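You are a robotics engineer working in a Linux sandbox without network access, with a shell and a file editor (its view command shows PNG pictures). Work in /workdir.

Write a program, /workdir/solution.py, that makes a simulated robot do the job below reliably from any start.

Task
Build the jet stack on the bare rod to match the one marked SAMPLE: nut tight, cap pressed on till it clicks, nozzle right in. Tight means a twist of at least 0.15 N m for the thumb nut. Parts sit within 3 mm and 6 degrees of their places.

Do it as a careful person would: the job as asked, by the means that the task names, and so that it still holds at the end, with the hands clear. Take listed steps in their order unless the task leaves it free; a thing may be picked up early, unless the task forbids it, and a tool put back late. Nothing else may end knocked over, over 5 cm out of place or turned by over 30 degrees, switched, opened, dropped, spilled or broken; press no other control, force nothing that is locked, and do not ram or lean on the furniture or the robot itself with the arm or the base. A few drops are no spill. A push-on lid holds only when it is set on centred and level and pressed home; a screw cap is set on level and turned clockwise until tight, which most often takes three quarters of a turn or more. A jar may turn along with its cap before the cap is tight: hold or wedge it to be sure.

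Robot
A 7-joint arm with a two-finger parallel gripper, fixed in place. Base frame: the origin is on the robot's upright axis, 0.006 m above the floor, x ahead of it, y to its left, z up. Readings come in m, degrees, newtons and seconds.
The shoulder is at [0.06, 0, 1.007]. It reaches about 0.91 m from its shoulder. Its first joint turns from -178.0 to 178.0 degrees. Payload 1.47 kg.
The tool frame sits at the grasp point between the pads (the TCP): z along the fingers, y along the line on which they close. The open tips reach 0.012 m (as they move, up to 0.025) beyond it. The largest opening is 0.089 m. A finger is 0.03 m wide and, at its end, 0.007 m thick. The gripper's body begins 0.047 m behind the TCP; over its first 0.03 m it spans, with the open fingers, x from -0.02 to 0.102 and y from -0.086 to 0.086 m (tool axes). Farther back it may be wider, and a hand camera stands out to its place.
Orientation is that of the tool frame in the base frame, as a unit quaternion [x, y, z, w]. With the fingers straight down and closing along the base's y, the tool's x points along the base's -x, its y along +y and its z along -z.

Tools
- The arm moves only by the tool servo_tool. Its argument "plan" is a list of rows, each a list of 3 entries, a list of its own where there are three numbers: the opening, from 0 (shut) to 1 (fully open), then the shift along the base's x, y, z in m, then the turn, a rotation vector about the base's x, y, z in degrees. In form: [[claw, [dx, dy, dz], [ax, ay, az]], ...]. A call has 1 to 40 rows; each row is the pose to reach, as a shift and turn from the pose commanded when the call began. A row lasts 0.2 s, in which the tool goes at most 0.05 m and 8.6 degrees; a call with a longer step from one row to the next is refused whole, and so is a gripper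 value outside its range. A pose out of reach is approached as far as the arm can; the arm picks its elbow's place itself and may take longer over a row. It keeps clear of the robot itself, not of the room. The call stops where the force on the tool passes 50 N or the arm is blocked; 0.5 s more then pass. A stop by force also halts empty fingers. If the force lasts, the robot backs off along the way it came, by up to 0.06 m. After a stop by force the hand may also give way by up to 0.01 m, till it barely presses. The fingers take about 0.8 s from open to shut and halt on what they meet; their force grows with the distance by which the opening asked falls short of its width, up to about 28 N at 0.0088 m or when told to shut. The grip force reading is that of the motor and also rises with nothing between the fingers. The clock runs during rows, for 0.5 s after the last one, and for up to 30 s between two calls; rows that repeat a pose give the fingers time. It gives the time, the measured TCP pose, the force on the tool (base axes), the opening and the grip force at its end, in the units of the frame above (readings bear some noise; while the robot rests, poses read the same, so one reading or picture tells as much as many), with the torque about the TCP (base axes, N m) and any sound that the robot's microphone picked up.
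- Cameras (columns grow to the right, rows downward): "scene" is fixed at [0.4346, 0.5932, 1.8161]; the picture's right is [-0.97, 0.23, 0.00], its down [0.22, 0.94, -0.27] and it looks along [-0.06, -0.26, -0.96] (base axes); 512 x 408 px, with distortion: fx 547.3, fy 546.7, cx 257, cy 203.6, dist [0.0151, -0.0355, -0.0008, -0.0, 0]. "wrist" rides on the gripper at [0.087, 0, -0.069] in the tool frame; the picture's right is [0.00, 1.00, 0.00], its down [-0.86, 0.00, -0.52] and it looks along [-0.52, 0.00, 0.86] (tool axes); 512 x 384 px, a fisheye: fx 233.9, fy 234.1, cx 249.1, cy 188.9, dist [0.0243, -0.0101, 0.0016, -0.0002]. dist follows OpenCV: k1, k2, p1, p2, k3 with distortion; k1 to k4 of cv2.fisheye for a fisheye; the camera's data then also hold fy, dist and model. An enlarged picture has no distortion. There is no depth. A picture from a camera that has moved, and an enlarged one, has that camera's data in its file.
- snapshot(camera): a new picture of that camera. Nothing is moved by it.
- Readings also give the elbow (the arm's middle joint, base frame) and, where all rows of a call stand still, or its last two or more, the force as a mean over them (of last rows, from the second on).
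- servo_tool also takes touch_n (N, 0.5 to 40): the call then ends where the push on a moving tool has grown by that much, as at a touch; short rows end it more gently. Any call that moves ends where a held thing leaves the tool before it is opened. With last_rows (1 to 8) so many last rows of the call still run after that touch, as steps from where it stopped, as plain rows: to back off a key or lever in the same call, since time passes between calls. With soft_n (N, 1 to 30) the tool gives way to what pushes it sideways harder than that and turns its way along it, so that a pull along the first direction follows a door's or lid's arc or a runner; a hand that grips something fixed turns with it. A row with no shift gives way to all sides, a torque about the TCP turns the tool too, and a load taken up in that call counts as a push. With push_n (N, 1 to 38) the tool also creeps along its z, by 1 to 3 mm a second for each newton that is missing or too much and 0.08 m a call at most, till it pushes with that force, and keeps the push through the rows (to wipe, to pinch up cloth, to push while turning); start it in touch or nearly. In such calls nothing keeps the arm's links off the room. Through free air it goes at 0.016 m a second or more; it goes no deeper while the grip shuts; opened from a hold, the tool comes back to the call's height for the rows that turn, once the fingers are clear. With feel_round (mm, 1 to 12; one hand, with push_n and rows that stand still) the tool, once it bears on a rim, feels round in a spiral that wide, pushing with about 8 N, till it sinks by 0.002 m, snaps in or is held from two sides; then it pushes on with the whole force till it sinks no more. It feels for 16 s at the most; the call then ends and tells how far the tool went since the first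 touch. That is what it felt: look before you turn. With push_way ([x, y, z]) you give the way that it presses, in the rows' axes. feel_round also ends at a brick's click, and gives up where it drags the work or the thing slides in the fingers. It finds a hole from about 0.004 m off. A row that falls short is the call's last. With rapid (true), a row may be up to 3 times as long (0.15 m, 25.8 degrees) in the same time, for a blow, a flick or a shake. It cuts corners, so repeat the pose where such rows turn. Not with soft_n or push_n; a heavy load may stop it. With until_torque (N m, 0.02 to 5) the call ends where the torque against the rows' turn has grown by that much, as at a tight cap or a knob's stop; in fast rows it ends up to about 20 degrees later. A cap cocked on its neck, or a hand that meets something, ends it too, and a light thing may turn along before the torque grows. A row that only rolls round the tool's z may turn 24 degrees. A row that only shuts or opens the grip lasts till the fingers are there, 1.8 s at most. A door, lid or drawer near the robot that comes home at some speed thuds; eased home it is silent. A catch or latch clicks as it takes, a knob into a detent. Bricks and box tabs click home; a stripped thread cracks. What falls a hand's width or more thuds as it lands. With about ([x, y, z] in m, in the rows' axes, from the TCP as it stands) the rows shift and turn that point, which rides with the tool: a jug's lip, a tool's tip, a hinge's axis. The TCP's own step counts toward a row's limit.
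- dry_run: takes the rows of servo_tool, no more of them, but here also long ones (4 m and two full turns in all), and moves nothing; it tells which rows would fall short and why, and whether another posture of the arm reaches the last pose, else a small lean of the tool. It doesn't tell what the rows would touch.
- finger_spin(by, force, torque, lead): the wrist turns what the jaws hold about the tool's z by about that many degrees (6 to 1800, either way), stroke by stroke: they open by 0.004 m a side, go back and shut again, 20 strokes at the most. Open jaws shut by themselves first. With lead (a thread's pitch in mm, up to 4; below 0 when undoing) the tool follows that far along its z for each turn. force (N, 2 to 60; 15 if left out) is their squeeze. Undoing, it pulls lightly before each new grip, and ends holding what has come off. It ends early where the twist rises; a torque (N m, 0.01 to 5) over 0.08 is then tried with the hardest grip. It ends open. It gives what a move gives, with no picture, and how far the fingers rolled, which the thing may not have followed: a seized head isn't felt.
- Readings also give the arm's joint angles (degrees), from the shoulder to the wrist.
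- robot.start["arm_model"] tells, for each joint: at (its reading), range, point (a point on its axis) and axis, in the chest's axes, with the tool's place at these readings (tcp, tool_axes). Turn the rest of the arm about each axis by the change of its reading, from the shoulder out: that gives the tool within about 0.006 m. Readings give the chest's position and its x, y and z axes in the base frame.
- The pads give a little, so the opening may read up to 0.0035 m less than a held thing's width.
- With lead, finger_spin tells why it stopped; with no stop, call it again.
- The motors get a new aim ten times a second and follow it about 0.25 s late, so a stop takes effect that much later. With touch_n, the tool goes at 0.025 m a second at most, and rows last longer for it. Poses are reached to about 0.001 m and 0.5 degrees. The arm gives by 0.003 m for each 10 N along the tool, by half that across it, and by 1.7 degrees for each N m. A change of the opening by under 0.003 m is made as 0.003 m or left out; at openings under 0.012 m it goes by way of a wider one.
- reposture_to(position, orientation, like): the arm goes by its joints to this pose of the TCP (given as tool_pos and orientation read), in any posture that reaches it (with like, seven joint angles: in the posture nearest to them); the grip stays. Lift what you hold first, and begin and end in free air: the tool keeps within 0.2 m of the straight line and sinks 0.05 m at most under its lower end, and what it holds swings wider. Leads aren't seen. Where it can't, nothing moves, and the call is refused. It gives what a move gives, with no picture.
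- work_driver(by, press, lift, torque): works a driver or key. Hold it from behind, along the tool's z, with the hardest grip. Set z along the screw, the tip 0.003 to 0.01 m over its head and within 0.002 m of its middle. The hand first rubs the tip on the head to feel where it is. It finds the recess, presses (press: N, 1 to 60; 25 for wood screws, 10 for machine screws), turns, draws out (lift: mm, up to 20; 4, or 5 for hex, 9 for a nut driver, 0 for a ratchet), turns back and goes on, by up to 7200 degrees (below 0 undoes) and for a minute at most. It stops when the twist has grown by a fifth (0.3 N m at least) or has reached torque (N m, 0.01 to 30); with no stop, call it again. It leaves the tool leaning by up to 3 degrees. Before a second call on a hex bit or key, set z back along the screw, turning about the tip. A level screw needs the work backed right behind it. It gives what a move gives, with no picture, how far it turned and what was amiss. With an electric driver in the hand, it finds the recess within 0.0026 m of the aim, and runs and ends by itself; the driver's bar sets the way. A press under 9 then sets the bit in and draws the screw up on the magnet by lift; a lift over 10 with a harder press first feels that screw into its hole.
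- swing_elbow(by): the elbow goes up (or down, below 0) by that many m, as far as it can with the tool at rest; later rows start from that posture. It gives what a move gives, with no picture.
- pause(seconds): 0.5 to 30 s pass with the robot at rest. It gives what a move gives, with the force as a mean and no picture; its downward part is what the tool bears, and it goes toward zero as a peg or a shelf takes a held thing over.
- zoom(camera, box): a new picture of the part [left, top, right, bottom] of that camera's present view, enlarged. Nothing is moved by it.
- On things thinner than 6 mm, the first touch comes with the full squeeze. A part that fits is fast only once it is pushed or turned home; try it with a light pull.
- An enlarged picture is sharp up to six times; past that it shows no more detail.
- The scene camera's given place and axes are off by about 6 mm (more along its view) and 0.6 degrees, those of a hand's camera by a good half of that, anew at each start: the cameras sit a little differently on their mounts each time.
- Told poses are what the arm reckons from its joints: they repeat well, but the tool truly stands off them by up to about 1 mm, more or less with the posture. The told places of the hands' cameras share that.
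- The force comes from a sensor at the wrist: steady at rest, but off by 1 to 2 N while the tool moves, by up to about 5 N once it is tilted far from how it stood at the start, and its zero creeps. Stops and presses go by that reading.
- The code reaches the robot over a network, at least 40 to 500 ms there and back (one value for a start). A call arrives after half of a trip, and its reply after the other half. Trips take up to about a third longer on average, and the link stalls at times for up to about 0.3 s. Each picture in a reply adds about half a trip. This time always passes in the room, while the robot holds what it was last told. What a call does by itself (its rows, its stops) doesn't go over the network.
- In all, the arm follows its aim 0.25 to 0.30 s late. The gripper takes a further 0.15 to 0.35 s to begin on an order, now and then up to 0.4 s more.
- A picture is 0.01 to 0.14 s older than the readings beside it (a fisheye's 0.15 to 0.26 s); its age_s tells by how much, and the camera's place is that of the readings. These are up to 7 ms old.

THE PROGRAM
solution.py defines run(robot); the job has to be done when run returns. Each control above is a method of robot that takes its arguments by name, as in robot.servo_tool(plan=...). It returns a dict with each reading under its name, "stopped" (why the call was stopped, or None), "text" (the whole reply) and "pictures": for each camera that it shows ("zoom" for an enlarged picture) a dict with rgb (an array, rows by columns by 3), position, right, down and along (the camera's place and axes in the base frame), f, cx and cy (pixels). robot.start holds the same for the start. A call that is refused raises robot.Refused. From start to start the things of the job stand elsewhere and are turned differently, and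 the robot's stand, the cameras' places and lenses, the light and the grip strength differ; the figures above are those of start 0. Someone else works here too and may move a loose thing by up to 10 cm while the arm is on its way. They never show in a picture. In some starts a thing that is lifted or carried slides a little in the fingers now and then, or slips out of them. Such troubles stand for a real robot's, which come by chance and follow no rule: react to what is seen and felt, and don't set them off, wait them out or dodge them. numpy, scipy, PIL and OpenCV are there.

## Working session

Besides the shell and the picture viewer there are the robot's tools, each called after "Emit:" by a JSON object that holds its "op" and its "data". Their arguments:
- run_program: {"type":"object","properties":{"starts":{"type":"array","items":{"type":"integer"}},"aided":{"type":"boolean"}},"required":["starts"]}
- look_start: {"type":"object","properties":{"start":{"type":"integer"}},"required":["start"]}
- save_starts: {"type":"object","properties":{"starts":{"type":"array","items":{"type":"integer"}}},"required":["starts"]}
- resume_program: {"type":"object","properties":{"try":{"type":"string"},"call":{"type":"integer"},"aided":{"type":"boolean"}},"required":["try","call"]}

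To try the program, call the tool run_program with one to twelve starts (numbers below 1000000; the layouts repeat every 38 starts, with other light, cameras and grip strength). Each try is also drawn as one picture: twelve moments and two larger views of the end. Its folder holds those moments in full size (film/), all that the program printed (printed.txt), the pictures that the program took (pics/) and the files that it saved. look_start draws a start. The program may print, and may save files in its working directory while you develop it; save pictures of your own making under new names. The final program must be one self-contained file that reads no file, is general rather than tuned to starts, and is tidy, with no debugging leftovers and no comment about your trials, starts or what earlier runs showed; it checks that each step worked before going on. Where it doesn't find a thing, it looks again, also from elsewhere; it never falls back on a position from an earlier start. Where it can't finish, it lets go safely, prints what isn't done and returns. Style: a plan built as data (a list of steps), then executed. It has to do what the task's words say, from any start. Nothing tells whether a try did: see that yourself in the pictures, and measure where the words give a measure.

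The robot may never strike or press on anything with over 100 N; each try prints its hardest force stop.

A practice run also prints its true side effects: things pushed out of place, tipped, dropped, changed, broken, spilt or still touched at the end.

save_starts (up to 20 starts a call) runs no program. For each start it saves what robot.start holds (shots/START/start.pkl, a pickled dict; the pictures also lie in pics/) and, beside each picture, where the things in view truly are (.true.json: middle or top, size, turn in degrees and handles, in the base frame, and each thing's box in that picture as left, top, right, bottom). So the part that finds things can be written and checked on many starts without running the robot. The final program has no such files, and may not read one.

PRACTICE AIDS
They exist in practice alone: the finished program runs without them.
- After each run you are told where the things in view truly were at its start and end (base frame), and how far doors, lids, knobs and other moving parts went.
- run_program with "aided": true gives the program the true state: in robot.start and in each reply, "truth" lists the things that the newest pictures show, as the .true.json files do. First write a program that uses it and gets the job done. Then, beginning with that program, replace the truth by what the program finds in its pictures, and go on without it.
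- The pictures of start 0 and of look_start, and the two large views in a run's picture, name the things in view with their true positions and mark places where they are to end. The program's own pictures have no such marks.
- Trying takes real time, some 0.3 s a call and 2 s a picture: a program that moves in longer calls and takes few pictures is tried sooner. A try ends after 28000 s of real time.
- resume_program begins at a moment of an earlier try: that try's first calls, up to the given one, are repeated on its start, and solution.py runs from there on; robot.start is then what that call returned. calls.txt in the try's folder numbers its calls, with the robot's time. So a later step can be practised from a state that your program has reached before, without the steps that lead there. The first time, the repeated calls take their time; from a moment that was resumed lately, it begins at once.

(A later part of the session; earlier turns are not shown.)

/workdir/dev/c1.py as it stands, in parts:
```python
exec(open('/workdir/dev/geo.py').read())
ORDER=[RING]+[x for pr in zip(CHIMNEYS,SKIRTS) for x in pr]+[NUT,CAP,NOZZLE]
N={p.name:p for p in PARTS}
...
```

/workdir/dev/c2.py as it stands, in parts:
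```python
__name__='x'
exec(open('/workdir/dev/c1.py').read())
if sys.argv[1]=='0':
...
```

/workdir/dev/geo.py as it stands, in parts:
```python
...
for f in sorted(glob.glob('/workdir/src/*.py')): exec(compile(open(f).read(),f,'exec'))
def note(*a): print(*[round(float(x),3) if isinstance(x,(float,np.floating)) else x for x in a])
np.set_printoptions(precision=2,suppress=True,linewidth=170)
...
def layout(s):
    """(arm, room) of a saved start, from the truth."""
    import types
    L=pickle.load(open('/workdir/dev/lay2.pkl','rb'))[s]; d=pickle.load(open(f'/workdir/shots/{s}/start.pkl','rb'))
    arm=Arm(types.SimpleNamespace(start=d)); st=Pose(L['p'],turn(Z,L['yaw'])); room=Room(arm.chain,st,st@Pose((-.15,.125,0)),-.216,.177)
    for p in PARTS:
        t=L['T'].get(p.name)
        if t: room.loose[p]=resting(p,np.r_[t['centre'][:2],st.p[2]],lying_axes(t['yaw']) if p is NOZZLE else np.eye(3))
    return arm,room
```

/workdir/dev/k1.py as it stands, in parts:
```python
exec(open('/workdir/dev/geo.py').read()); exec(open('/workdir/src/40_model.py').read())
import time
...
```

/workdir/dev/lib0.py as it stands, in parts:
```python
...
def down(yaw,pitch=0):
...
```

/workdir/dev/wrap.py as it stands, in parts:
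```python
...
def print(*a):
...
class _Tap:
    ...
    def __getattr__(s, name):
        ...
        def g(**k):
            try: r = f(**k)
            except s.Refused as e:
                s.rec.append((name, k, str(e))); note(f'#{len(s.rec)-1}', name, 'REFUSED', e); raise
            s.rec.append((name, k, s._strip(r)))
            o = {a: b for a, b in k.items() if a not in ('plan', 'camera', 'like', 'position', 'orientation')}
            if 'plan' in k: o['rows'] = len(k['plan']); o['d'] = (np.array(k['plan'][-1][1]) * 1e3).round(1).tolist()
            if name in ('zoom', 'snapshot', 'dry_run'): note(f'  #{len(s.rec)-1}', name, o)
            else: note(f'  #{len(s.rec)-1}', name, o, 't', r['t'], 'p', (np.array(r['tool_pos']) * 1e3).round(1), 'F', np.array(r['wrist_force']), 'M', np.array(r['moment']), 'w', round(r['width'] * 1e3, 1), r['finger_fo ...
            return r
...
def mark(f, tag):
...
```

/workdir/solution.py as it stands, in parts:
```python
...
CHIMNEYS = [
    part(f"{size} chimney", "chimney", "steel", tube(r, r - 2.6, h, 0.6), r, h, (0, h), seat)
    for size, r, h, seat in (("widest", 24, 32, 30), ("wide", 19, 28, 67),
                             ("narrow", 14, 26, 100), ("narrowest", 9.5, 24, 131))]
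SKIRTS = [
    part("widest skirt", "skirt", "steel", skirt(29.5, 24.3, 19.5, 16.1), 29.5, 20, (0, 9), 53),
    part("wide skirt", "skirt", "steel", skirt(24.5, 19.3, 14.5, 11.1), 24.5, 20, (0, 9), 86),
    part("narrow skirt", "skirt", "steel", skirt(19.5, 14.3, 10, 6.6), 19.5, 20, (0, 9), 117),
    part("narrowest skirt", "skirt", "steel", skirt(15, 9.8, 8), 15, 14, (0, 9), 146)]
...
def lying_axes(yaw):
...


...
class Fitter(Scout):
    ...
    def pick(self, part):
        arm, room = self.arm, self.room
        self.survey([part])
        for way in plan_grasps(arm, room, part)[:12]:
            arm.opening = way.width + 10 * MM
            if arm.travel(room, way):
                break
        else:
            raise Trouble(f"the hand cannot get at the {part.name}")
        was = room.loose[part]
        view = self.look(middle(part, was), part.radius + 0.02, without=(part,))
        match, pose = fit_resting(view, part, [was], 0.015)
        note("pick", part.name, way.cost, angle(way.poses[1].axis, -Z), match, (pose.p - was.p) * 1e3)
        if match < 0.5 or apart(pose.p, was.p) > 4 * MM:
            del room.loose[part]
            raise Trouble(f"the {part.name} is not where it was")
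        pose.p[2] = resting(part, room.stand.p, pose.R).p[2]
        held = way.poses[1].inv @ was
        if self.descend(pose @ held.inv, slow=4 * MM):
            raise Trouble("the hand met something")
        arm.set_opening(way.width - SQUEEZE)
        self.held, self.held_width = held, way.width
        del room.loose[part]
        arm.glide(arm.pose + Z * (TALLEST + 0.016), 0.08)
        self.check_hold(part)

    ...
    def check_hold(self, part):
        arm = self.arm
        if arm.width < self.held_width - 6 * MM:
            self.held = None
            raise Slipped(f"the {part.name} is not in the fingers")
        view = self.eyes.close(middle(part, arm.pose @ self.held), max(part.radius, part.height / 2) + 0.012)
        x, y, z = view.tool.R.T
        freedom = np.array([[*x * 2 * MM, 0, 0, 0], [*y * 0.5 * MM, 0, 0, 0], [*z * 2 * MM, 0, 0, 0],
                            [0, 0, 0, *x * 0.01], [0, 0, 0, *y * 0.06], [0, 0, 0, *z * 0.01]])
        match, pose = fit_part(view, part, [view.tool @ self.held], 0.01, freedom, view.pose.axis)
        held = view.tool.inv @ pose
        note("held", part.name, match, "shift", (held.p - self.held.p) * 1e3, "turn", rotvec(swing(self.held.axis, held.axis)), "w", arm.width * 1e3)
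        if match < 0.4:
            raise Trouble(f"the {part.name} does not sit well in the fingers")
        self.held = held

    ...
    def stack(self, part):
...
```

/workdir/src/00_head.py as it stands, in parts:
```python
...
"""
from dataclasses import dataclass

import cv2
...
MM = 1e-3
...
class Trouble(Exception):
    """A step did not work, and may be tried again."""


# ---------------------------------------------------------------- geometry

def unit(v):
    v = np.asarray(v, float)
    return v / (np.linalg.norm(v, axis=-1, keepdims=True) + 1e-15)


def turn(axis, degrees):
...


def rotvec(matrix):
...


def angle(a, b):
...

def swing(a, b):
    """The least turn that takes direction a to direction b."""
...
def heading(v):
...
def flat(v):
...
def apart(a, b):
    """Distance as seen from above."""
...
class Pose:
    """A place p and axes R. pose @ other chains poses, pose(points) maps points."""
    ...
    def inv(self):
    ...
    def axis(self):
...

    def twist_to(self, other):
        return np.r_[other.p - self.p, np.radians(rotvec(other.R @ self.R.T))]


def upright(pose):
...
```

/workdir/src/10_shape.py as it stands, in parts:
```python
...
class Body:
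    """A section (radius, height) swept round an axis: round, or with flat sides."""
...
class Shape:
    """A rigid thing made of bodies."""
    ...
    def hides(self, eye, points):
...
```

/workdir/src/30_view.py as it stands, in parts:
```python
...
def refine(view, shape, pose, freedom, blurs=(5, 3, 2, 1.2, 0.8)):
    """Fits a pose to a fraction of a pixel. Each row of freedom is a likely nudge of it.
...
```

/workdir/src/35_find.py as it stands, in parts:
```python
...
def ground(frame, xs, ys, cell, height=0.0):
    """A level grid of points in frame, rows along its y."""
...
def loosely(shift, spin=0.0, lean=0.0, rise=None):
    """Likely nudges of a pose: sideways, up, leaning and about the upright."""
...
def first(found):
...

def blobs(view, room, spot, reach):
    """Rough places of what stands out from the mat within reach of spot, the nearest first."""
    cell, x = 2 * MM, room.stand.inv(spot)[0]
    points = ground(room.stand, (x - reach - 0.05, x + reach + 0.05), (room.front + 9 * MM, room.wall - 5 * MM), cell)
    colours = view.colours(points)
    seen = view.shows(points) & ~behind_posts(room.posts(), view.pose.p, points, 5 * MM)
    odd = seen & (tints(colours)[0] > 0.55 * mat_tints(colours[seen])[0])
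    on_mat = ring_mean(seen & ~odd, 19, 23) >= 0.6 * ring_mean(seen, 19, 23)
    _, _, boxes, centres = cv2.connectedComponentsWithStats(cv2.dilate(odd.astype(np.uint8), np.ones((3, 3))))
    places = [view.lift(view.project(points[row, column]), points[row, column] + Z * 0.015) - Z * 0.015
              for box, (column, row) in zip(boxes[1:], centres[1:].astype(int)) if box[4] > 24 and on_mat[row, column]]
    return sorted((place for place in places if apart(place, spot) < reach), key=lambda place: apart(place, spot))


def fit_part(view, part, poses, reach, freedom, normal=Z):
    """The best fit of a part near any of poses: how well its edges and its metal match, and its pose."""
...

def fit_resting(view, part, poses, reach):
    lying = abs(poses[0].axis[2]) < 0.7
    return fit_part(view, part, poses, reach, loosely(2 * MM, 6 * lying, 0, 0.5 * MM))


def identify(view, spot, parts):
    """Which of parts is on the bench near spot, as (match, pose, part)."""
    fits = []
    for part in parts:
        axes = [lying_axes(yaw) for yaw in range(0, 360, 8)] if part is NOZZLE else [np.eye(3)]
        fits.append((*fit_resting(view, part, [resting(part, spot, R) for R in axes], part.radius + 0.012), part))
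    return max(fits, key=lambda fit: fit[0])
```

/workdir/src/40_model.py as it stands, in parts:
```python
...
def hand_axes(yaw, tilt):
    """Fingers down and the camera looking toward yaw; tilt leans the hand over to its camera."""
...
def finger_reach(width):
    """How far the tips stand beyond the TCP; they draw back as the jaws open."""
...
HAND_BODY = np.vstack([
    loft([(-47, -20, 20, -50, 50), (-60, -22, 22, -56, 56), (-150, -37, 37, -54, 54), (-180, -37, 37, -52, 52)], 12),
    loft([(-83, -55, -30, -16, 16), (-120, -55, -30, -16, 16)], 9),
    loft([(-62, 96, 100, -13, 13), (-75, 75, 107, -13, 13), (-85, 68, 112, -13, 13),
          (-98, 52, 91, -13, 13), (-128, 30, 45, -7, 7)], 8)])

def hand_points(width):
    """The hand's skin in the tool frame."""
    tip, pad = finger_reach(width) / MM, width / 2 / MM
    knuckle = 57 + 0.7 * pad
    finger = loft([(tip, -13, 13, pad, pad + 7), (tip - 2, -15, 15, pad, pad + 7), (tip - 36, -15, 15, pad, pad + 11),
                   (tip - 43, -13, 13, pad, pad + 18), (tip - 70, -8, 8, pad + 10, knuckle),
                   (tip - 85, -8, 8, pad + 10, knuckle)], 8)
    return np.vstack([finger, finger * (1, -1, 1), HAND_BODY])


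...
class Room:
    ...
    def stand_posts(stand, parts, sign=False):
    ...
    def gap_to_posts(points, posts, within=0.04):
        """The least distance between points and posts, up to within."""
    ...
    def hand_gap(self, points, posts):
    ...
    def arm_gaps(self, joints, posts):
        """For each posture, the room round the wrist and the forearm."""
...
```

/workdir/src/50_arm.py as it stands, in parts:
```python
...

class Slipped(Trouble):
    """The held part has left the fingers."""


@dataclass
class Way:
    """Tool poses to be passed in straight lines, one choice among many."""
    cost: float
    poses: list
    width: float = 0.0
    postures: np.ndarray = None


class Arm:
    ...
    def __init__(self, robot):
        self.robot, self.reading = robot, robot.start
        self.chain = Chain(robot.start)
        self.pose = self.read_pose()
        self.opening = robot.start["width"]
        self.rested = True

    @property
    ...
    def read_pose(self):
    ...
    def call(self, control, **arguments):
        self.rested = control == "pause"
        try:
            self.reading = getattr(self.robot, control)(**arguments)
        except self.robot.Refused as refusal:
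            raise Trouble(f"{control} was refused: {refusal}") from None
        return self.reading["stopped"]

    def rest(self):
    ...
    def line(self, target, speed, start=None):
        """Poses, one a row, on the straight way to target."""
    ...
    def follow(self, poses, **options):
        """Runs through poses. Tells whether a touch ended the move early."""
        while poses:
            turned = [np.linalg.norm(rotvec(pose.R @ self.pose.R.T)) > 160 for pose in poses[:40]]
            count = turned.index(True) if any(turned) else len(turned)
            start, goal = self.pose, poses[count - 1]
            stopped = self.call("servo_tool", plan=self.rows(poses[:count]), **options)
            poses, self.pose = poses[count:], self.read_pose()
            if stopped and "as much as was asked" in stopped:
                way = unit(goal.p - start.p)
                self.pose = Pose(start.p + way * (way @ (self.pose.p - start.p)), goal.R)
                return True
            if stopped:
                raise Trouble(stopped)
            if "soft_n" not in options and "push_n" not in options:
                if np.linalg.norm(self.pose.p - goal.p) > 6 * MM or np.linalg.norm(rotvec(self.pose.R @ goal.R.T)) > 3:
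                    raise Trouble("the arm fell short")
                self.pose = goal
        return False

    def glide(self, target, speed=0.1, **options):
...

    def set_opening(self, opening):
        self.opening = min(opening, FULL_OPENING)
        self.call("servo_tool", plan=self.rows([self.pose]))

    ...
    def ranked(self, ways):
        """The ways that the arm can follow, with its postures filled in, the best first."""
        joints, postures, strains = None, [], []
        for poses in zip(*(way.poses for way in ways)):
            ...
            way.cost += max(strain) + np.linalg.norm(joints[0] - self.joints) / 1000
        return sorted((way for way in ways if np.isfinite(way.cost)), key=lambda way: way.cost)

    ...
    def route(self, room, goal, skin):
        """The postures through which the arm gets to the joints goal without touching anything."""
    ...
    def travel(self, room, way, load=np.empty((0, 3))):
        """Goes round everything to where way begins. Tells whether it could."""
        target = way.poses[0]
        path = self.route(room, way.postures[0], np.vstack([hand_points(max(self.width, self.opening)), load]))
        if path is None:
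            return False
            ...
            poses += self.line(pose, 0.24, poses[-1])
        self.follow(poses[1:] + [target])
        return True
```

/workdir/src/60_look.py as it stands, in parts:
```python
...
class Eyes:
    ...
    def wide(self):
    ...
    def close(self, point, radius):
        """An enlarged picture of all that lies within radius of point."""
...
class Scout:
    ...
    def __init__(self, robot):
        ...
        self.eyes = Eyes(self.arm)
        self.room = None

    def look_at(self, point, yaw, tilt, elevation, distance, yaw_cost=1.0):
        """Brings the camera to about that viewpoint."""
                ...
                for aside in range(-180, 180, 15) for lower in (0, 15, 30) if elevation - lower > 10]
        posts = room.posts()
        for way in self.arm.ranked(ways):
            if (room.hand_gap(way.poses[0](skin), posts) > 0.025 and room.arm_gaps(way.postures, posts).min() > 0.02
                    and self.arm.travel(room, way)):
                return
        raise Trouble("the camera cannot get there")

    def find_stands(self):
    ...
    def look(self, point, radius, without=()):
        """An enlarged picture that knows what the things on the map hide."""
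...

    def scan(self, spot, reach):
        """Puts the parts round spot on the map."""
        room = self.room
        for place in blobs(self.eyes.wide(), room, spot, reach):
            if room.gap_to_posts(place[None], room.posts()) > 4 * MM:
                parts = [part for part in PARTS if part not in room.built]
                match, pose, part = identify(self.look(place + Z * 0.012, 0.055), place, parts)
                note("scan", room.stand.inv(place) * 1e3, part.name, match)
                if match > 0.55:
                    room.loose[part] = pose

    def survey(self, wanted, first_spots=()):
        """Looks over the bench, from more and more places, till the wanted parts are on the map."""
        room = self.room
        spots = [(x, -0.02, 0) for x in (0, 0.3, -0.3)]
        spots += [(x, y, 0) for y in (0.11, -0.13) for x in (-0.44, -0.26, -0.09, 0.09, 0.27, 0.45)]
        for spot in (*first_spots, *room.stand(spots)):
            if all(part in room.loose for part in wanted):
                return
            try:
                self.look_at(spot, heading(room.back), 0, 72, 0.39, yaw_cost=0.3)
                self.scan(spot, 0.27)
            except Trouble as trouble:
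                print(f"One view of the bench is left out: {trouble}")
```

```bash
cd /workdir && mkdir -p old && cp -r src old/src_020 && cat > src/20_parts.py <<'E'


# ---------------------------------------------------------------- the parts

def tube(outer, inner, height, bevel):
    return Shape(Body([(inner + bevel, 0), (outer, 0), (outer, height - 0.15),
                       (inner + bevel, height), (inner, height - bevel), (inner, bevel)]))


@dataclass(eq=False)
class Part:
    """A loose part. Its own frame has z along its axis, from the end that goes on first."""
    name: str
    kind: str
    metal: str
    shape: Shape
    bands: list         # where the fingers can hold it: (from, to, radius) along its axis
    leans: tuple        # the angles between its axis and the upright at which it can rest
    seat: float         # how high above the bench it sits in the sample
    proud: float = 0    # how far short of its seat it stays until it is turned or pressed home

    def __post_init__(self):
        self.bands, self.seat, self.proud = np.array(self.bands) * MM, self.seat * MM, self.proud * MM
        self.section = np.vstack([body.section for body in self.shape.bodies])
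        self.radius, self.height = self.bands[0, 2], self.section[:, 1].max()
        self.size = np.hypot(self.radius, self.height / 2)


def chimney(size, radius, height, seat):
    return Part(f"{size} chimney", "tube", "steel", tube(radius, radius - 2.6, height, 0.6),
                [(0, height, radius)], (0, 90), seat)


def skirt(size, radius, shoulder, spigot, seat):
    top = [(spigot, 14), (spigot, 18.6), (spigot - 1.35, 20), (3.3, 20)] if spigot else [(3.3, 14)]
    section = [(3.3, 9), (radius - 5.2, 9), (radius - 5.2, 0), (radius, 0), (radius, 9), (shoulder, 14)] + top
    return Part(f"{size} skirt", "skirt", "steel", Shape(Body(section)),
                [(0, 9, radius)] + [(14, 18.6, spigot)] * bool(spigot), (0, 180, 142, 90), seat)


RING = Part("splash ring", "tube", "copper", tube(29.4, 24.4, 10, 1.25), [(0, 10, 29.4)], (0, 90), 30)
NUT = Part("thumb nut", "nut", "brass",
           Shape(Body([(3.3, 1), (4.3, 0), (6.8, 0), (6.8, 3), (10.8, 3), (10.8, 13), (3.3, 13)])),
           [(3, 13, 11)], (0, 180, 90), 160, proud=6)
CAP = Part("cold cap", "cap", "copper",
           Shape(Body([(0, 9), (3.3, 9), (3.3, 0), (14, 0), (14, 13), (13, 14), (0, 14)])),
           [(0, 13, 14)], (0, 180, 90), 176, proud=1)
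NOZZLE = Part("ejector nozzle", "nozzle", "brass",
              Shape(Body([(0, 0), (4.2, 0), (5.5, 1.3), (5.5, 15), (0, 15)]),
                    Body([(0, 15), (8, 15), (8, 37), (0, 37)], sides=6),
                    Body([(0, 37), (5, 37), (5, 41.3), (4.3, 42), (0, 42)])),
              [(15, 37, 9.2)], (90,), 18, proud=4)
STACK = [chimney("widest", 24, 32, 30), RING, skirt("widest", 29.5, 19.5, 16.1, 53),
         chimney("wide", 19, 28, 67), skirt("wide", 24.5, 14.5, 11.1, 86),
         chimney("narrow", 14, 26, 100), skirt("narrow", 19.5, 10, 6.6, 117),
         chimney("narrowest", 9.5, 24, 131), skirt("narrowest", 15, 8, 0, 146)]
PARTS = [*STACK, NUT, CAP, NOZZLE]
TALLEST = STACK[0].height

# A stand's frame: on the bench under its rod, x out of its port, y toward the wall.
ROD_TOP = 183.4 * MM
PORT_MOUTH = 50 * MM
STAND = Shape(
    Body([(0, 6), (32.9, 6), (32.9, 29), (31.9, 30), (21.1, 30), (21.1, 34.5), (19.6, 36), (2.95, 36),
          (2.95, 181.4), (1.95, 183.4), (0, 183.4)]),
    Body([(0, 30), (11, 30), (11, 49.9), (7, 50), (5.8, 48.8), (5.8, 31), (0, 31)],
         pose=Pose(Z * NOZZLE.seat, turn(Y, 90))),
    *(Body([(0, 6), (4, 6), (4, 9), (0, 9)], 6, Pose((x * MM, y * MM, 0))) for x in (-44, 44) for y in (-40, 40)))


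def seat_of(part):
    """A part's pose in its stand's frame once it is home."""
    if part is NOZZLE:
        return Pose((PORT_MOUTH - part.bands[0, 0], 0, part.seat), turn(Y, 90))
    return Pose(Z * part.seat)


def assembly(parts):
    return Shape(*STAND.bodies, *(Body(body.section / MM, body.sides, seat_of(part) @ body.pose)
                                  for part in parts for body in part.shape.bodies))


def middle(part, pose):
    return pose(Z * part.height / 2)


def lowest(part, pose):
    """The height of a part's lowest point."""
    return pose.p[2] + (part.section @ (-np.hypot(*pose.axis[:2]), pose.axis[2])).min()


def resting(part, spot, axes):
    """A part's pose with those axes and its middle over spot, which is on the bench."""
    pose = Pose(spot - axes[:, 2] * part.height / 2, axes)
    return pose + Z * (spot[2] - lowest(part, pose))


def hull(part):
    """Points round a part."""
    a = np.radians(range(0, 360, 20))
    return np.vstack([np.c_[np.cos(a) * part.radius, np.sin(a) * part.radius, 0 * a + z] for z in (0, part.height)])
E
cat > src/65_grasp.py <<'E'


# ---------------------------------------------------------------- choosing a grasp

PAD = 15 * MM       # half the width of a finger
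SQUEEZE = 9 * MM    # how much less than a part's width the jaws are told to open
PLAY = 8 * MM       # how much more than its width they open to take it or let it go


@dataclass
class Hold:
    """A part between the fingers, with its pose in the tool frame."""
    part: Part
    pose: Pose
    width: float
    cost: float = 0.0

    def tilt_for(self, lean):
        """The hand's tilt at which the part leans by so much, away from the camera."""
        return (heading(self.pose.axis[::-2]) - lean) % 360 - 180


def pinches(part, lean, tilt):
    """The holds that a hand with that tilt can get on a part that rests with that lean."""
    pose, axes = resting(part, 0 * Z, turn(Y, lean)), hand_axes(0, tilt)
    for upper, (start, end, radius) in enumerate(part.bands[:1 if lean else 2]):
        band = pose(np.outer(np.linspace(start, end, 24), Z))
        aim, tip = band[band[:, 2] > band[:, 2].max() - 16 * MM].mean(0), finger_reach(2 * radius - 2 * MM)
        for aside in np.linspace(-11, 11, 9) * MM:
            corner = aim[2] - aside * axes[2, 0] - PAD * abs(axes[2, 0])
            deepest = (corner - upper * start - 1.2 * MM) / -axes[2, 2]
            for depth in {min(deepest, 8 * MM), min(deepest, 3 * MM)}:
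                tool = Pose(aim - axes @ (aside, 0, tip - depth), axes)
                x, _, z = tool.inv(band).T
                covered = ((np.abs(x) < PAD - MM) & (z < tip)).mean() * (end - start)
                if covered > 3 * MM:
                    yield Hold(part, tool.inv @ pose, 2 * radius, 8 * MM / covered + 0.4 * (aside / PAD) ** 2
                               - depth / 0.03 + abs(tilt) / 60 + 0.5 * (tilt < 0) + 2 * upper)


def seat_poses(hold):
    """The tool poses, in the stand's frame, that have a held part on its seat."""
    spins = [180 * (hold.pose.axis[0] > 0)] if hold.part is NOZZLE else range(0, 360, 10)
    return [seat_of(hold.part) @ Pose(R=turn(Z, spin)) @ hold.pose.inv for spin in spins]


def suits(room, hold, leeway=0.0):
    """Whether a part that is held so can be brought all the way to its seat, in sight of the camera."""
    if not -12 < hold.tilt_for(-90 if hold.part is NOZZLE else 0) < 48:
        return False
    tool, posts = seat_poses(hold)[0] + seat_of(hold.part).axis * leeway, room.stand_posts(Pose(), room.built)
    return (min(room.gap_to_posts(tool(HAND_BODY), posts), tool(HAND_BODY)[:, 2].min()) > 7 * MM - leeway
            and room.gap_to_posts(tool(hand_points(hold.width)), posts) > 0.2 * MM)


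def landing(hold):
    """The best way to put a held part down, as (cost, the hand's tilt, the height to let go at).
    A part that cannot be stood up in one go is tipped until it rights itself, or laid on its side."""
    part, skin, ways = hold.part, hand_points(hold.width), [(np.inf, 0, 0)]
    rights_itself = 0.85 * heading((part.height / 2, part.radius))
    leans = [(lean, abs(lean) / 15) for lean in range(-60, 61, 5) if abs(lean) <= rights_itself and 0 in part.leans]
    leans += [(side * lean, (lean - part.leans[0]) / 15) for lean in part.leans for side in (-1, 1)]
    leans += [(lean + 180, cost) for lean, cost in leans if part.kind == "tube"]
    for lean, cost in leans:
        tilt = hold.tilt_for(lean)
        if -80 < tilt < 46:
            tool = Pose(R=hand_axes(0, tilt))
            hand = min(tool(skin)[:, 2].min() - 0.5 * MM, tool(HAND_BODY)[:, 2].min() - 6 * MM)
            drop = max(lowest(part, tool @ hold.pose) - hand, 0)
            if drop < 6 * MM:
                ways.append((cost + drop / (3 * MM) + (tilt / 70) ** 2, tilt, drop))
    return min(ways)


def useful_holds(room, part, lean):
    """Holds that suit the part's seat, and dearer ones that only serve to put it down in a better way."""
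    for tilt in (0, 8, 16, 23, 29, 33, 36, 39, 42, -8, -16, -25, -35, -45, -52, -59, -66):
        holds = list(pinches(part, lean, tilt))
        for hold in holds:
            hold.cost += 0 if suits(room, hold) else 10 + landing(hold)[0]
        for rank, hold in enumerate(cheapest(holds)):
            hold.cost += 3 * bool(rank)
            yield hold


def roomy(arm, room, ways, skin, without=()):
    """Those of ways that leave room for the hand and that the arm can follow, the best first."""
    def crowding(gap):
        return 12 * MM / gap - 0.3 + 16 * (gap < 5 * MM) if gap > 2 * MM else np.inf

    posts = room.posts(without)
    for way in ways:
        for pose in way.poses[::-1]:
            if way.gap > 2 * MM:
                way.gap = min(way.gap, room.hand_gap(pose(skin), posts), pose(HAND_BODY)[:, 2].min() - room.level)
    ways = arm.ranked([way for way in ways if way.gap > 2 * MM])
    for way in ways:
        way.cost += crowding(min(way.gap, room.arm_gaps(way.postures, posts).min()))
    return cheapest(ways)


def plan_grasps(arm, room, part):
    """Ways from above a part down to a grasp, the best first."""
    pose, ways = room.loose[part], []
    lean, on_rod = angle(pose.axis, Z), apart(pose.p, room.stand.p) < part.radius
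    if abs(lean - 90) > 70:
        choices = [(hold, range(0, 360, 5)) for hold in useful_holds(room, part, 180 * (lean > 90))]
    else:
        pose = Pose(pose.p, turn(Z, heading(pose.axis)) @ turn(Y, lean))
        choices = [(hold, [90 - 90 * side]) for side in (1, -1) for hold in useful_holds(room, part, side * lean)]
    lift = Z * (room.level + ROD_TOP + 0.016 - lowest(part, pose) if on_rod else TALLEST + 0.016)
    for hold, spins in sorted(choices, key=lambda choice: choice[0].cost):
        if (ways and ways[0].cost < hold.cost) or (on_rod and not suits(room, hold)):
            break
        skin = hand_points(hold.width + PLAY)
        tools = [pose @ Pose(R=turn(Z, spin)) @ hold.pose.inv for spin in spins]
        new = [Way(hold.cost, [tool + lift, tool], hold) for tool in tools if tool(skin)[:, 2].min() > room.level]
        ways = cheapest(ways + roomy(arm, room, new, skin, (part, STAND) if on_rod else (part,)))
    return ways


def confinement(room, spot, posts):
    """How hard it is for the hand to get at a part at spot."""
    y, gaps = room.stand.inv(spot)[1], apart(posts[:, :3], spot) - posts[:, 3]
    rooms = np.r_[(room.wall - y) / 3, (y - room.front) / 2, gaps.min(), gaps[posts[:, 2] > room.level + 0.1].min() / 4]
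    return (0.03 / np.maximum(rooms, 2 * MM)).sum() + ((apart(spot, room.chain.shoulder) - 0.52) / 0.15) ** 2


def plan_landings(arm, room, hold):
    """Ways to put a held part down at an open spot, the best first."""
    cost, tilt, drop = landing(hold)
    if not np.isfinite(cost):
        return []
    posts, ways = room.posts(), []
    spots = ground(room.stand, (-0.4, 0.45), (room.front + 0.07, room.wall - 0.1), 0.03).reshape(-1, 3)
    for spot in sorted(spots, key=lambda spot: confinement(room, spot, posts))[:25]:
        for yaw in range(0, 360, 20):
            pose = resting(hold.part, spot + Z * drop, hand_axes(yaw, tilt) @ hold.pose.R)
            tool = pose @ hold.pose.inv
            handy = room.stand.R[:, 0] if hold.part is NOZZLE else flat(spot - room.chain.shoulder)
            askew = angle(pose.axis, handy) * (abs(pose.axis[2]) < 0.2)
            ways.append(Way(confinement(room, spot, posts) + askew / 60, [tool + Z * (TALLEST + 0.016), tool]))
    return roomy(arm, room, ways, np.vstack([hand_points(hold.width + PLAY), hold.pose(hull(hold.part))]))


def plan_nudges(arm, room, part):
    """Ways to slide a part out of a corner with the back of a finger, the best first."""
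    pose, posts, skin, ways = room.loose[part], room.posts(without=(part,)), hand_points(0), []
    centre, outline = flat(middle(part, pose)) + Z * room.level, pose(hull(part))
    for yaw in heading(room.back) + np.arange(0, 360, 15):
        ahead, across = turn(Z, yaw).T[:2]
        slide = ahead * 0.06
        if min(room.hand_gap(outline + slide * share, posts) for share in (0.3, 0.6, 1)) <= 0:
            continue
        cost = confinement(room, centre + slide, posts)
        for side, tilt, roll, aside in product((-90, 90), (-50, -35, -15, 0, 15, 30), (-15, 0, 15, 30), (-9, 0, 9)):
            axes = turn(across, roll) @ hand_axes(yaw + side, tilt)
            tool = Pose(centre + across * aside * MM - axes[:, 2] * finger_reach(0), axes)
            tool += Z * (room.level + 2 * MM - tool(skin)[:, 2].min())
            low = tool(skin)[tool(skin)[:, 2] < outline[:, 2].max() + 4 * MM]
            tool += ahead * ((outline @ ahead).min() - (low @ ahead).max() - 3 * MM)
            up, end = Z * (TALLEST + 0.016), tool + slide
            ways.append(Way(cost + (abs(tilt) + abs(roll)) / 30 + abs(aside) / 9,
                            [tool + up, tool, end, end + (up - slide / 10)]))
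    return roomy(arm, room, ways, skin, (part,))
E
cat > src/70_job.py <<'E'


# ---------------------------------------------------------------- handling the parts

class Handler(Scout):
    """Picks parts up and puts them down."""

    def __init__(self, robot):
        super().__init__(robot)
        self.held = None

    def begin(self, ways, opening, aim):
        """Goes to where the first of ways begins that the arm can get to."""
        load = self.held.pose(hull(self.held.part)) if self.held else np.empty((0, 3))
        for way in ways[:12]:
            self.arm.opening = opening + (way.hold.width if way.hold else 0)
            if self.arm.travel(self.room, way, load):
                note("begin", aim, way.cost, way.gap, angle(way.poses[1].axis, -Z))
                return way
        raise Unreachable(f"the hand cannot {aim}")

    @contextmanager
    def way_back(self):
        """On any trouble, the hand first returns to where it is now."""
        arm, start = self.arm, self.arm.pose
        try:
            yield
        except Trouble:
            while True:
                self.notice_loss()
                with suppress(Slipped):
                    arm.glide(start, 0.04)
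                    break
            raise

    def notice_loss(self):
        """Opens the fingers again if they have lost their part."""
        self.arm.rest()
        if self.held and (self.arm.width < self.held.width - 6 * MM and self.arm.reading["finger_force"] < 5):
            self.let_go()

    def let_go(self):
        self.hint = flat(self.arm.pose(self.held.pose.p)) + Z * self.room.level
        self.arm.set_opening(max(self.held.width, self.arm.width) + PLAY)
        self.held = None

    def pick(self, part):
        arm, room = self.arm, self.room
        way = self.begin(plan_grasps(arm, room, part), PLAY, f"get at the {part.name}")
        was = room.loose.pop(part)
        view = self.look(middle(part, was), part.size + 0.018, without=(STAND,))
        match, pose = fit_resting(view, part, [was], 0.015)
        note("pick", part.name, match, (pose.p - was.p) * 1e3, "lean", angle(was.axis, Z))
        if match < 0.42 or apart(pose.p, was.p) > 5 * MM:
            raise Trouble(f"the {part.name} is not where it was")
        pose.p[2], over = was.p[2], arm.pose.p[2]
        with self.way_back():
            if arm.feed(pose @ was.inv @ way.poses[1], Z, slow=4 * MM):
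                raise Trouble("the hand met something")
            arm.set_opening(way.hold.width - SQUEEZE)
            self.held = way.hold
            self.handled.add(part)
            arm.glide(arm.pose + Z * (over - arm.pose.p[2]), 0.06)
        self.check_hold()

    def check_hold(self):
        """Finds out how the part sits in the fingers now."""
        arm, part = self.arm, self.held.part
        self.notice_loss()
        if not self.held:
            raise Slipped(f"the {part.name} is not in the fingers")
        view = self.eyes.close(middle(part, arm.pose @ self.held.pose), part.size + 0.012)
        match, pose = fit_held(view, part, view.tool @ self.held.pose)
        pose = view.tool.inv @ pose
        note("held", part.name, match, "shift", (pose.p - self.held.pose.p) * 1e3, "turn", rotvec(pose.R @ self.held.pose.R.T), "w", arm.width * 1e3)
        if match < 0.38:
            raise Trouble(f"the {part.name} does not sit well in the fingers")
        self.held = Hold(part, pose, self.held.width)

    def put_down(self):
        arm, part = self.arm, self.held.part
        way = self.begin(plan_landings(arm, self.room, self.held), arm.opening, f"put the {part.name} down")
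        with self.way_back():
            arm.feed(way.poses[1] + Z * -2 * MM, Z, slow=8 * MM)
            self.let_go()
        arm.glide(way.poses[0], 0.06)

    def nudge(self, part):
        arm = self.arm
        _, start, end, away = self.begin(plan_nudges(arm, self.room, part), 0, f"get at the {part.name}").poses
        self.hint = flat(self.room.loose.pop(part).p + end.p - start.p) + Z * self.room.level
        self.handled.add(part)
        with self.way_back():
            if arm.feed(start, Z, slow=4 * MM):
                raise Trouble("the hand met something")
            arm.glide(end, 0.015, touch_n=5)
        arm.glide(arm.pose + (away.p - end.p), 0.04)

    def fetch(self, part):
        """Gets a part into the fingers in a way that suits its seat, shifting or righting it first if need be."""
        for _ in range(7):
            self.locate(part)
            try:
                self.pick(part)
            except Unreachable:
                self.nudge(part)
                continue
            if suits(self.room, self.held, leeway=2.5 * MM):
                return
            self.put_down()
        raise Trouble(f"no good hold was had on the {part.name}")

    def recover(self):
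        """After a trouble: frees the hand and forgets where the loose parts were, as they may have moved."""
        self.notice_loss()
        if self.held:
            self.put_down()
        self.mapped = False


class Fitter(Handler):
    """Builds the stack."""
    TIGHT = 0.22        # N m, with a margin over the 0.15 that is asked
    SEARCH = [0 * X] + [turn(Z, a) @ X * r * MM for r, angles in ((1, (0, 180, 60, 240, 120, 300)), (1.9, range(0, 360, 45)))
                        for a in angles]

    def sight_stand(self):
        """Where the stand is as seen from here, so that the errors of the camera's place cancel."""
        room, held = self.room, self.held
        view = self.look(room.stand(Z * 0.05), 0.06, without=(STAND,))
        if held:
            carried = (view.tool @ held.pose).inv
            view.screens.append(lambda points: held.part.shape.hides(carried(view.pose.p), carried(points)))
        match, stand = refine(view, assembly(room.built), room.stand, loosely(1 * MM, 0.3, 0, 0.5 * MM))
        note("stand", match, (stand.p - room.stand.p) * 1e3)
        return stand if match > 0.35 and np.linalg.norm(stand.p - room.stand.p) < 3 * MM else room.stand

    def bring_to_stand(self):
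        """Carries the held part over the rod, or in front of the port."""
        arm, room, part = self.arm, self.room, self.held.part
        seats = [room.stand @ seat for seat in seat_poses(self.held)]
        out = room.stand.R[:, 0] * 0.027 if part is NOZZLE else Z * (ROD_TOP + 0.016 - part.seat)
        ways = [Way(0, [seat + out + Z * 0.04 * (part is NOZZLE), seat + out, seat, seat + seat.axis * -0.06])
                for seat in seats]
        way = self.begin(roomy(arm, room, ways, hand_points(self.held.width + PLAY), (STAND,)), arm.opening,
                         "get to the stand")
        if part is NOZZLE:
            arm.glide(way.poses[1], 0.025, touch_n=3)

    def short_of(self, seat):
        return (seat.inv @ self.arm.pose @ self.held.pose).p[2]

    def offer(self, seat, aim):
        """Feeds the held part toward its seat, off its middle by aim, until it bears on something.
        Tells how far it is then from where it can get without force."""
        arm, part = self.arm, self.held.part
        past_rod_tip = [ROD_TOP - 0.013 - part.seat] * (part.kind == "skirt")
        for stop in (*past_rod_tip, min(part.proud - 3 * MM, -2 * MM)):
            carried = arm.pose @ self.held.pose
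            tool = Pose(seat(aim + Z * stop), swing(carried.axis, seat.axis) @ carried.R) @ self.held.pose.inv
            slow = 0.036 if part in (RING, NUT) else 0.018
            if self.short_of(seat) > stop + MM and arm.feed(tool, seat.axis, slow, touch=7):
                break
        if self.short_of(seat) > part.proud + 2.5 * MM:
            self.check_hold()
        note("offer", part.name, aim * 1e3, (seat.inv @ arm.read_pose() @ self.held.pose).p * 1e3)
        return self.short_of(seat) - part.proud

    def work_home(self, seat):
        """Feeds the held part to its seat, feeling for the way on wherever it catches."""
        aim = 0 * X
        left = self.offer(seat, aim)
        while left > 2.5 * MM:
            for shift in self.SEARCH:
                self.arm.glide(self.arm.pose + seat.axis * 2.5 * MM, 0.02)
                now = self.offer(seat, aim + shift)
                if now < max(left - 3 * MM, 2.5 * MM):
                    aim, left = aim + shift, now
                    break
            else:
                raise Trouble(f"the {self.held.part.name} catches on its way")

    def check_seat(self, part, proud, within):
        """Makes sure by eye that a part sits straight, and no farther out than it should."""
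        seat = self.room.stand @ seat_of(part)
        view = self.look(middle(part, seat), part.size + 0.02, without=(STAND,))
        match, pose = fit_seated(view, part, seat, (0, 6 * MM))
        note("seated", part.name, match, seat.inv(pose.p) * 1e3, angle(pose.axis, seat.axis))
        if match < 0.4 or not is_seated(pose, seat, proud + within):
            pose = self.find_on_stand(part)
            if not pose or not is_seated(pose, seat, proud + within):
                raise Trouble(f"the {part.name} is not on its seat")

    def put_on(self, part):
        arm, room = self.arm, self.room
        self.locate(part)
        if is_seated(room.loose[part], room.stand @ seat_of(part), part.proud + 2 * MM):
            del room.loose[part]
        else:
            self.fetch(part)
            self.bring_to_stand()
            arm.heard.clear()
            with self.way_back():
                seat = self.sight_stand() @ seat_of(part)
                self.check_hold()
                if not suits(room, self.held, leeway=3.5 * MM):
                    raise Trouble(f"the {part.name} has shifted in the fingers")
                self.work_home(seat)
                self.let_go()
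            arm.glide(arm.pose + arm.pose.axis * -0.06, 0.06)
            self.check_seat(part, part.proud, 2 * MM)
        room.built.append(part)

    def hover(self, height, opening, aim):
        """Brings the upright hand over the rod. Gives the pose that has the fingertips at height."""
        reach = Z * (height + finger_reach(opening))
        tools = [Pose(self.room.stand(reach), hand_axes(yaw, 0)) for yaw in range(0, 360, 15)]
        ways = [Way(0, [tool + Z * 0.04, tool]) for tool in tools]
        way = self.begin(roomy(self.arm, self.room, ways, hand_points(opening), (STAND,)), opening, aim)
        return Pose(self.sight_stand()(reach), way.poses[1].R)

    def tighten_nut(self):
        arm = self.arm
        nut = self.find_on_stand(NUT)
        if not nut:
            raise Trouble("the thumb nut is not seen on the rod")
        tool = self.hover(nut.p[2] - self.room.level + 5 * MM, 2 * NUT.radius + PLAY, "get at the thumb nut")
        with self.way_back():
            if arm.feed(tool, Z, slow=0.01):
                raise Trouble("the hand met something")
            for _ in range(5):
                stopped = arm.spin(by=1800, force=15, torque=self.TIGHT, lead=1.0)
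                if stopped:
                    break
        arm.glide(arm.pose + Z * 0.06, 0.06)
        self.check_seat(NUT, 0, 1.5 * MM)
        if "torque asked for" not in (stopped or ""):
            raise Trouble(f"the thumb nut did not take the full twist ({stopped})")

    def press(self, tool, out):
        """Presses with the shut fingers against the direction out, harder and harder till it clicks."""
        arm = self.arm
        if not arm.feed(tool + out * -4 * MM, out, slow=0.016):
            raise Trouble("there is nothing to press")
        for force in (14, 24, 32, 38, 38):
            if not arm.heard:
                arm.follow([arm.pose] * 6, push_n=force, push_way=(-out).tolist())
                note("press", force, (arm.pose.p - tool.p) * 1e3)
        arm.glide(arm.pose + out * 0.03, 0.04)

    def press_cap(self):
        tool = self.hover(CAP.seat + CAP.height, 0, "get over the cold cap")
        with self.way_back():
            self.press(tool, Z)
        self.check_seat(CAP, 0, 2 * MM)
        if not self.arm.heard:
            raise Trouble("the cold cap has not clicked")

    def press_nozzle(self):
        arm, room = self.arm, self.room
        out = room.stand.R[:, 0]
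        tail = (room.stand @ seat_of(NOZZLE))(Z * NOZZLE.height)
        tool = Pose(tail + out * PAD + Z * (finger_reach(0) - 9 * MM), hand_axes(heading(-out), 0))
        ways = [Way(0, [tool + (out * 0.02 + Z * 0.04), tool + out * 0.02, tool])]
        way = self.begin(roomy(arm, room, ways, hand_points(0), (STAND,)), 0, "get behind the ejector nozzle")
        with self.way_back():
            if arm.glide(way.poses[1], 0.025, touch_n=3):
                raise Trouble("the hand met something")
            self.press(tool, out)
        arm.glide(way.poses[0], 0.06)
        self.check_seat(NOZZLE, 0, 1.2 * MM)

    def stand_clear(self):
        self.look_at(self.room.stand(Z * 0.09), heading(self.room.back) + 45, 15, 45, 0.33)
E
cat > src/90_run.py <<'E'


# ---------------------------------------------------------------- the plan

@dataclass
class Step:
    aim: str
    action: callable
    arguments: tuple = ()
    attempts: int = 3


def placing(part):
    return Step(f"put the {part.name} in its place", Fitter.put_on, (part,), attempts=7)


PLAN = [
    Step("find the bare stand and the sample", Fitter.find_stands),
    Step("measure the stand", Fitter.measure_stands),
    *map(placing, STACK),
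    placing(NUT),
    Step("tighten the thumb nut", Fitter.tighten_nut),
    placing(CAP),
    Step("press the cold cap on till it clicks", Fitter.press_cap),
    placing(NOZZLE),
    Step("push the ejector nozzle right in", Fitter.press_nozzle),
    Step("take the hand clear", Fitter.stand_clear),
]


def carry_out(fitter, step):
    """Tells whether the step worked within its attempts."""
    for _ in range(step.attempts):
        try:
            note(mark(fitter, step))
            step.action(fitter, *step.arguments)
            return True
        except Trouble as trouble:
            print(f"Could not {step.aim}: {trouble}")
        for _ in range(3):
            with suppress(Trouble):
                fitter.recover()
                break
    return False


def run(robot):
    fitter = Fitter(robot)
    for number, step in enumerate(PLAN):
        if not carry_out(fitter, step):
            print("Not done: " + "; ".join(step.aim for step in PLAN[number:]))
            if fitter.room:
                with suppress(Trouble):
                    fitter.stand_clear()
            return
    print("The stack is built: nut tight, cap clicked on, nozzle right in.")
E
python - <<'E'
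import re
def sub(f,a,b,n=1):
    s=open(f).read(); assert s.count(a)>=1,(f,a); open(f,'w').write(s.replace(a,b) if n==0 else s.replace(a,b,n))
sub('src/00_head.py','from dataclasses import dataclass\n','from contextlib import contextmanager, suppress\nfrom dataclasses import dataclass\nfrom functools import lru_cache\nfrom itertools import groupby, product\n')
sub('src/00_head.py','''tried again."""
''','''tried again."""


class Slipped(Trouble):
    """The held part has left the fingers."""


class Unreachable(Trouble):
    """There is no way for the hand to get there."""
''')
sub('src/00_head.py','self.R)\n\n\n    def twist_to','self.R)\n\n    def twist_to')
sub('src/40_model.py','def hand_points(width):','@lru_cache(64)\ndef hand_points(width):')
f='src/50_arm.py'
sub(f,'''class Slipped(Trouble):
    """The held part has left the fingers."""


''','')
sub(f,'''    width: float = 0.0
    postures: np.ndarray = None
''','''    hold: object = None
    gap: float = np.inf
    postures: np.ndarray = None


def cheapest(choices):
    return sorted((choice for choice in choices if np.isfinite(choice.cost)), key=lambda choice: choice.cost)
''')
sub(f,'''        return sorted((way for way in ways if np.isfinite(way.cost)), key=lambda way: way.cost)''','        return cheapest(ways)')
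sub(f,'        self.rested = True\n','        self.rested, self.heard = True, []\n')
sub(f,'''        return self.reading["stopped"]''','''        self.heard += [sound for sound in ("snap", "click") if sound in str(self.reading.get("heard"))]
        return self.reading["stopped"]''')
sub(f,'''            if stopped:
                raise Trouble(stopped)
            if "soft_n" not in options and "push_n" not in options:''','''            if stopped:
                raise (Slipped if "left the tool" in stopped else Trouble)(stopped)
            if "push_n" not in options:''')
sub(f,'''    def set_opening(self, opening):''','''    def feed(self, target, out, slow, touch=3.0):
        """Lines up with target and goes to it against the direction out, the last stretch slowly.
        Tells whether a touch ended that early."""
        distance = (self.pose.p - target.p) @ out
        self.glide(target + out * distance, 0.05)
        near = target + out * min(slow, distance)
        return self.follow(self.line(near, 0.025) + self.line(target, 0.006, near), touch_n=touch)

    def spin(self, **arguments):
        stopped = self.call("finger_spin", **arguments)
        self.pose, self.opening = self.read_pose(), self.width
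        return stopped

    def set_opening(self, opening):''')
sub(f,'''        target = way.poses[0]
        path = self.route(room, way.postures[0], np.vstack([hand_points(max(self.width, self.opening)), load]))''','''        target, skin = way.poses[0], np.vstack([hand_points(max(self.width, self.opening)), load])
        path = self.route(room, way.postures[0], skin)''')
sub(f,'''        self.follow(poses[1:] + [target])
        return True''','''        posts = room.posts()
        tight = [room.hand_gap(pose(skin), posts) < 0.01 for pose in poses + [target]]
        for careful, rows in groupby(enumerate(poses[1:] + [target]), lambda row: any(tight[row[0]:row[0] + 2])):
            if self.follow([pose for _, pose in rows], **({"touch_n": 8} if careful else {})):
                self.pose = self.read_pose()
                raise Trouble("the hand met something on its way")
        return True''')
sub(f,'"""Goes round everything to where way begins. Tells whether it could."""','"""Goes round everything to where way begins, feeling its way where it is tight. Tells whether it could."""')
f='src/35_find.py'
s=open(f).read(); s=s[:s.index('def fit_resting')]+'''def fit_resting(view, part, poses, reach):
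    lying = abs(poses[0].axis[2]) < 0.9
    return fit_part(view, part, poses, reach, loosely(2 * MM, 6 * lying, 0, 0.5 * MM))


def fit_held(view, part, pose):
    """Fits a part that may have slid or swung between the pads."""
    x, y, z = view.tool.R.T
    freedom = np.array([[*x * 2 * MM, 0, 0, 0], [*y * 0.5 * MM, 0, 0, 0], [*z * 2 * MM, 0, 0, 0],
                        [0, 0, 0, *x * 0.01], [0, 0, 0, *y * 0.06], [0, 0, 0, *z * 0.01]])
    fit = fit_part(view, part, [pose], 0.01, freedom, view.pose.axis)
    if fit[0] > 0.6:
        return fit
    centre = Pose(middle(part, pose))
    poses = [Pose(centre.p + view.pose.axis * farther * MM, turn(y, swung)) @ centre.inv @ pose
             for farther in range(-12, 13, 4) for swung in range(-40, 41, 8)]
    return max(fit, fit_part(view, part, poses, 0.015, freedom, view.pose.axis), key=lambda fit: fit[0])


def fit_seated(view, part, seat, outs):
    """Fits a part that stands out of its seat by about one of outs."""
    freedom = loosely(1.5 * MM, 2 * (part is NOZZLE), 2)
    return fit_part(view, part, [seat + seat.axis * out for out in outs], 6 * MM, freedom,
                    np.cross(seat.axis, np.cross(seat.axis, view.pose.axis)))


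def is_seated(pose, seat, within):
    off = seat.inv(pose.p)
    return np.hypot(*off[:2]) < 2.2 * MM and -2.5 * MM < off[2] < within and angle(pose.axis, seat.axis) < 4


def identify(view, spot, choices):
    """Which of choices (part, lean) is on the bench near spot, as (match, pose, part)."""
    fits = [(0.0, None, None)]
    for part, lean in choices:
        poses = [resting(part, spot, turn(Z, yaw) @ turn(Y, lean)) for yaw in range(0, 360 if lean % 180 else 1, 8)]
        fits.append((*fit_resting(view, part, poses, part.radius + 0.012), part))
        note("      ", part.name, lean, fits[-1][0]) if fits[-1][0] > 0.35 else None
    return max(fits, key=lambda fit: fit[0])
'''
s=s.replace('''        note("      ", part.name, lean, fits[-1][0]) if fits[-1][0] > 0.35 else None\n''','''        note(*(("      ?", part.name, lean, fits[-1][0]) if fits[-1][0] > 0.35 else ()))\n''')
s=s.replace('cell\n\n\n\ndef blobs','cell\n\n\ndef blobs')
open(f,'w').write(s)
f='src/60_look.py'
sub(f,'''        self.room = None
''','''        self.room, self.mapped = None, False
        self.handled = set()    # the parts that may no longer rest as they were laid out
        self.hint = None        # where the last of them was left
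''')
s=open(f).read(); s=s[:s.index('    def scan(')]+'''    def scan(self, spot, reach):
        """Puts the parts round spot on the map."""
        room = self.room
        for place in blobs(self.eyes.wide(), room, spot, reach):
            if room.gap_to_posts(place[None], room.posts()) < 4 * MM:
                continue
            view = self.look(place + Z * 0.012, 0.055)
            choices = [(part, lean) for part in PARTS if part not in room.built for lean in part.leans]
            likely = [(part, lean) for part, lean in choices if lean == part.leans[0] or part in self.handled]
            match, pose, part = identify(view, place, likely)
            if match < 0.55 and self.handled:
                match, pose, part = identify(view, place, [choice for choice in choices if choice not in likely])
            note("scan", room.stand.inv(place) * 1e3, part and part.name, match, pose and angle(pose.axis, Z))
            if match > 0.55:
                room.loose[part] = pose + Z * (room.level - lowest(part, pose))

    def survey(self, wanted):
        """Looks over the bench, from more and more places, till the wanted parts are on the map."""
        room = self.room
        spots = [(x, -0.02, 0) for x in (0, 0.3, -0.3)]
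        spots += [(x, y, 0) for y in (0.11, -0.13) for x in (-0.09, 0.09, -0.26, 0.27, -0.44, 0.45)]
        for spot in [self.hint] * (self.hint is not None) + list(room.stand(spots)):
            if all(part in room.loose for part in wanted):
                return
            try:
                self.look_at(spot, heading(room.back), 0, 72, 0.39, yaw_cost=0.3)
                self.scan(spot, 0.27)
            except Trouble as trouble:
                print(f"One view of the bench is left out: {trouble}")

    def find_on_stand(self, part):
        """A part's pose if it is on the rod or in the port."""
        seat = self.room.stand @ seat_of(part)
        for aside in (20, 60) if part is NOZZLE else (40, -40):
            self.look_at(middle(part, seat), heading(self.room.back) + aside, 15, 45, 0.24)
            view = self.look(middle(part, seat) + seat.axis * 0.01, part.size + 0.03, without=(STAND,))
            match, pose = fit_seated(view, part, seat, np.arange(0, 31, 6) * MM)
            note("on stand", part.name, match, seat.inv(pose.p) * 1e3, angle(pose.axis, seat.axis))
            if match > 0.5:
                return pose
        return None

    def locate(self, part):
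        """Makes sure that a part is on the map, and all the others too if the map is out of date."""
        room = self.room
        if not self.mapped:
            room.loose.clear()
        if part in self.handled and part not in room.loose and apart(self.hint, room.stand.p) < 0.1:
            pose = self.find_on_stand(part)
            if pose:
                room.loose[part] = pose
        self.survey([other for other in PARTS if other is part or not (self.mapped or other in room.built)])
        self.mapped = True
        if part not in room.loose:
            raise Trouble(f"the {part.name} is not to be seen")
'''
open(f,'w').write(s)
f='dev/geo.py'
sub(f,"lying_axes(t['yaw'])","turn(Z,t['yaw'])@turn(Y,90)")
sub(f,"def note(*a): print(","def note(*a): a and print(")
sub('dev/c1.py','ORDER=[RING]+[x for pr in zip(CHIMNEYS,SKIRTS) for x in pr]+[NUT,CAP,NOZZLE]','ORDER=PARTS')
E
cat > dev/p1.py <<'E'
exec(open('/workdir/dev/geo.py').read())
import time
for s in (range(int(sys.argv[1]),38,2) if len(sys.argv)==2 else map(int,sys.argv[1:])):
    arm,room=layout(s); o=[]; t0=time.time()
    for p in PARTS:
        if p in room.loose:
            w=plan_grasps(arm,room,p)
            if w:
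                c=' '
                if not suits(room,w[0].hold):
                    q=room.loose.pop(p); c='L' if plan_landings(arm,room,w[0].hold) else '!'; room.loose[p]=q
                o.append('%3.0f/%2.0f%s'%(np.degrees(np.arcsin(-w[0].poses[1].R[2,0])),w[0].gap*1e3,c))
            else:
                n=plan_nudges(arm,room,p); o.append('NUD/%2.0f '%(n[0].gap*1e3) if n else '  NONE ')
            del room.loose[p]
        else: o.append('   ?   ')
        room.built.append(p)
    print('%2d'%s,*o,'t%.0f'%(time.time()-t0),flush=True)
E
export OMP_NUM_THREADS=1; python dev/p1.py 0 5 9 13 14 & python dev/p1.py 6 12 27 30 21; wait
```

```text
 0  36/28   39/13   39/13   16/13   33/26   29/38    0/40    0/40   16/40    0/40   29/36    8/40  t5
 5  33/32   39/13   39/13   29/14   36/17   23/ 6    0/40    8/40    0/30    0/40    0/40   16/11  t6
 9  33/32   39/13   39/13   23/40   33/26   29/40   42/ 8    0/36    0/10    8/40    0/40  -66/ 7L t9
 6  33/32   39/13   39/13   23/27   33/26   29/29    0/39  -52/ 3L   0/40    8/40   23/40    8/31  t21
13  36/28   39/13   16/ 4L  23/40   33/26   29/32    0/40    0/40   23/20    0/40    0/40   36/ 5L t10
12  33/32   39/13   39/13   39/18   33/26   29/28    0/38   23/33    NONE    0/40    0/40    8/12  t10
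14  29/ 8   39/13   39/13   23/34   33/26   29/23   16/40    0/34    0/40    0/36   16/40    8/40  t5
27  33/32   39/13    0/19L  23/32   33/26   29/40    0/40    8/40    0/40    0/40    0/40  NUD/10  t6
30  39/20   39/13   39/12   23/38   33/26   29/40    0/17    0/40    8/ 8    0/40    0/40    8/20  t8
21  33/32   39/13   39/13   23/26  -59/ 6L  29/38   23/11    0/19    0/40   16/40    0/40    8/11L t8
```

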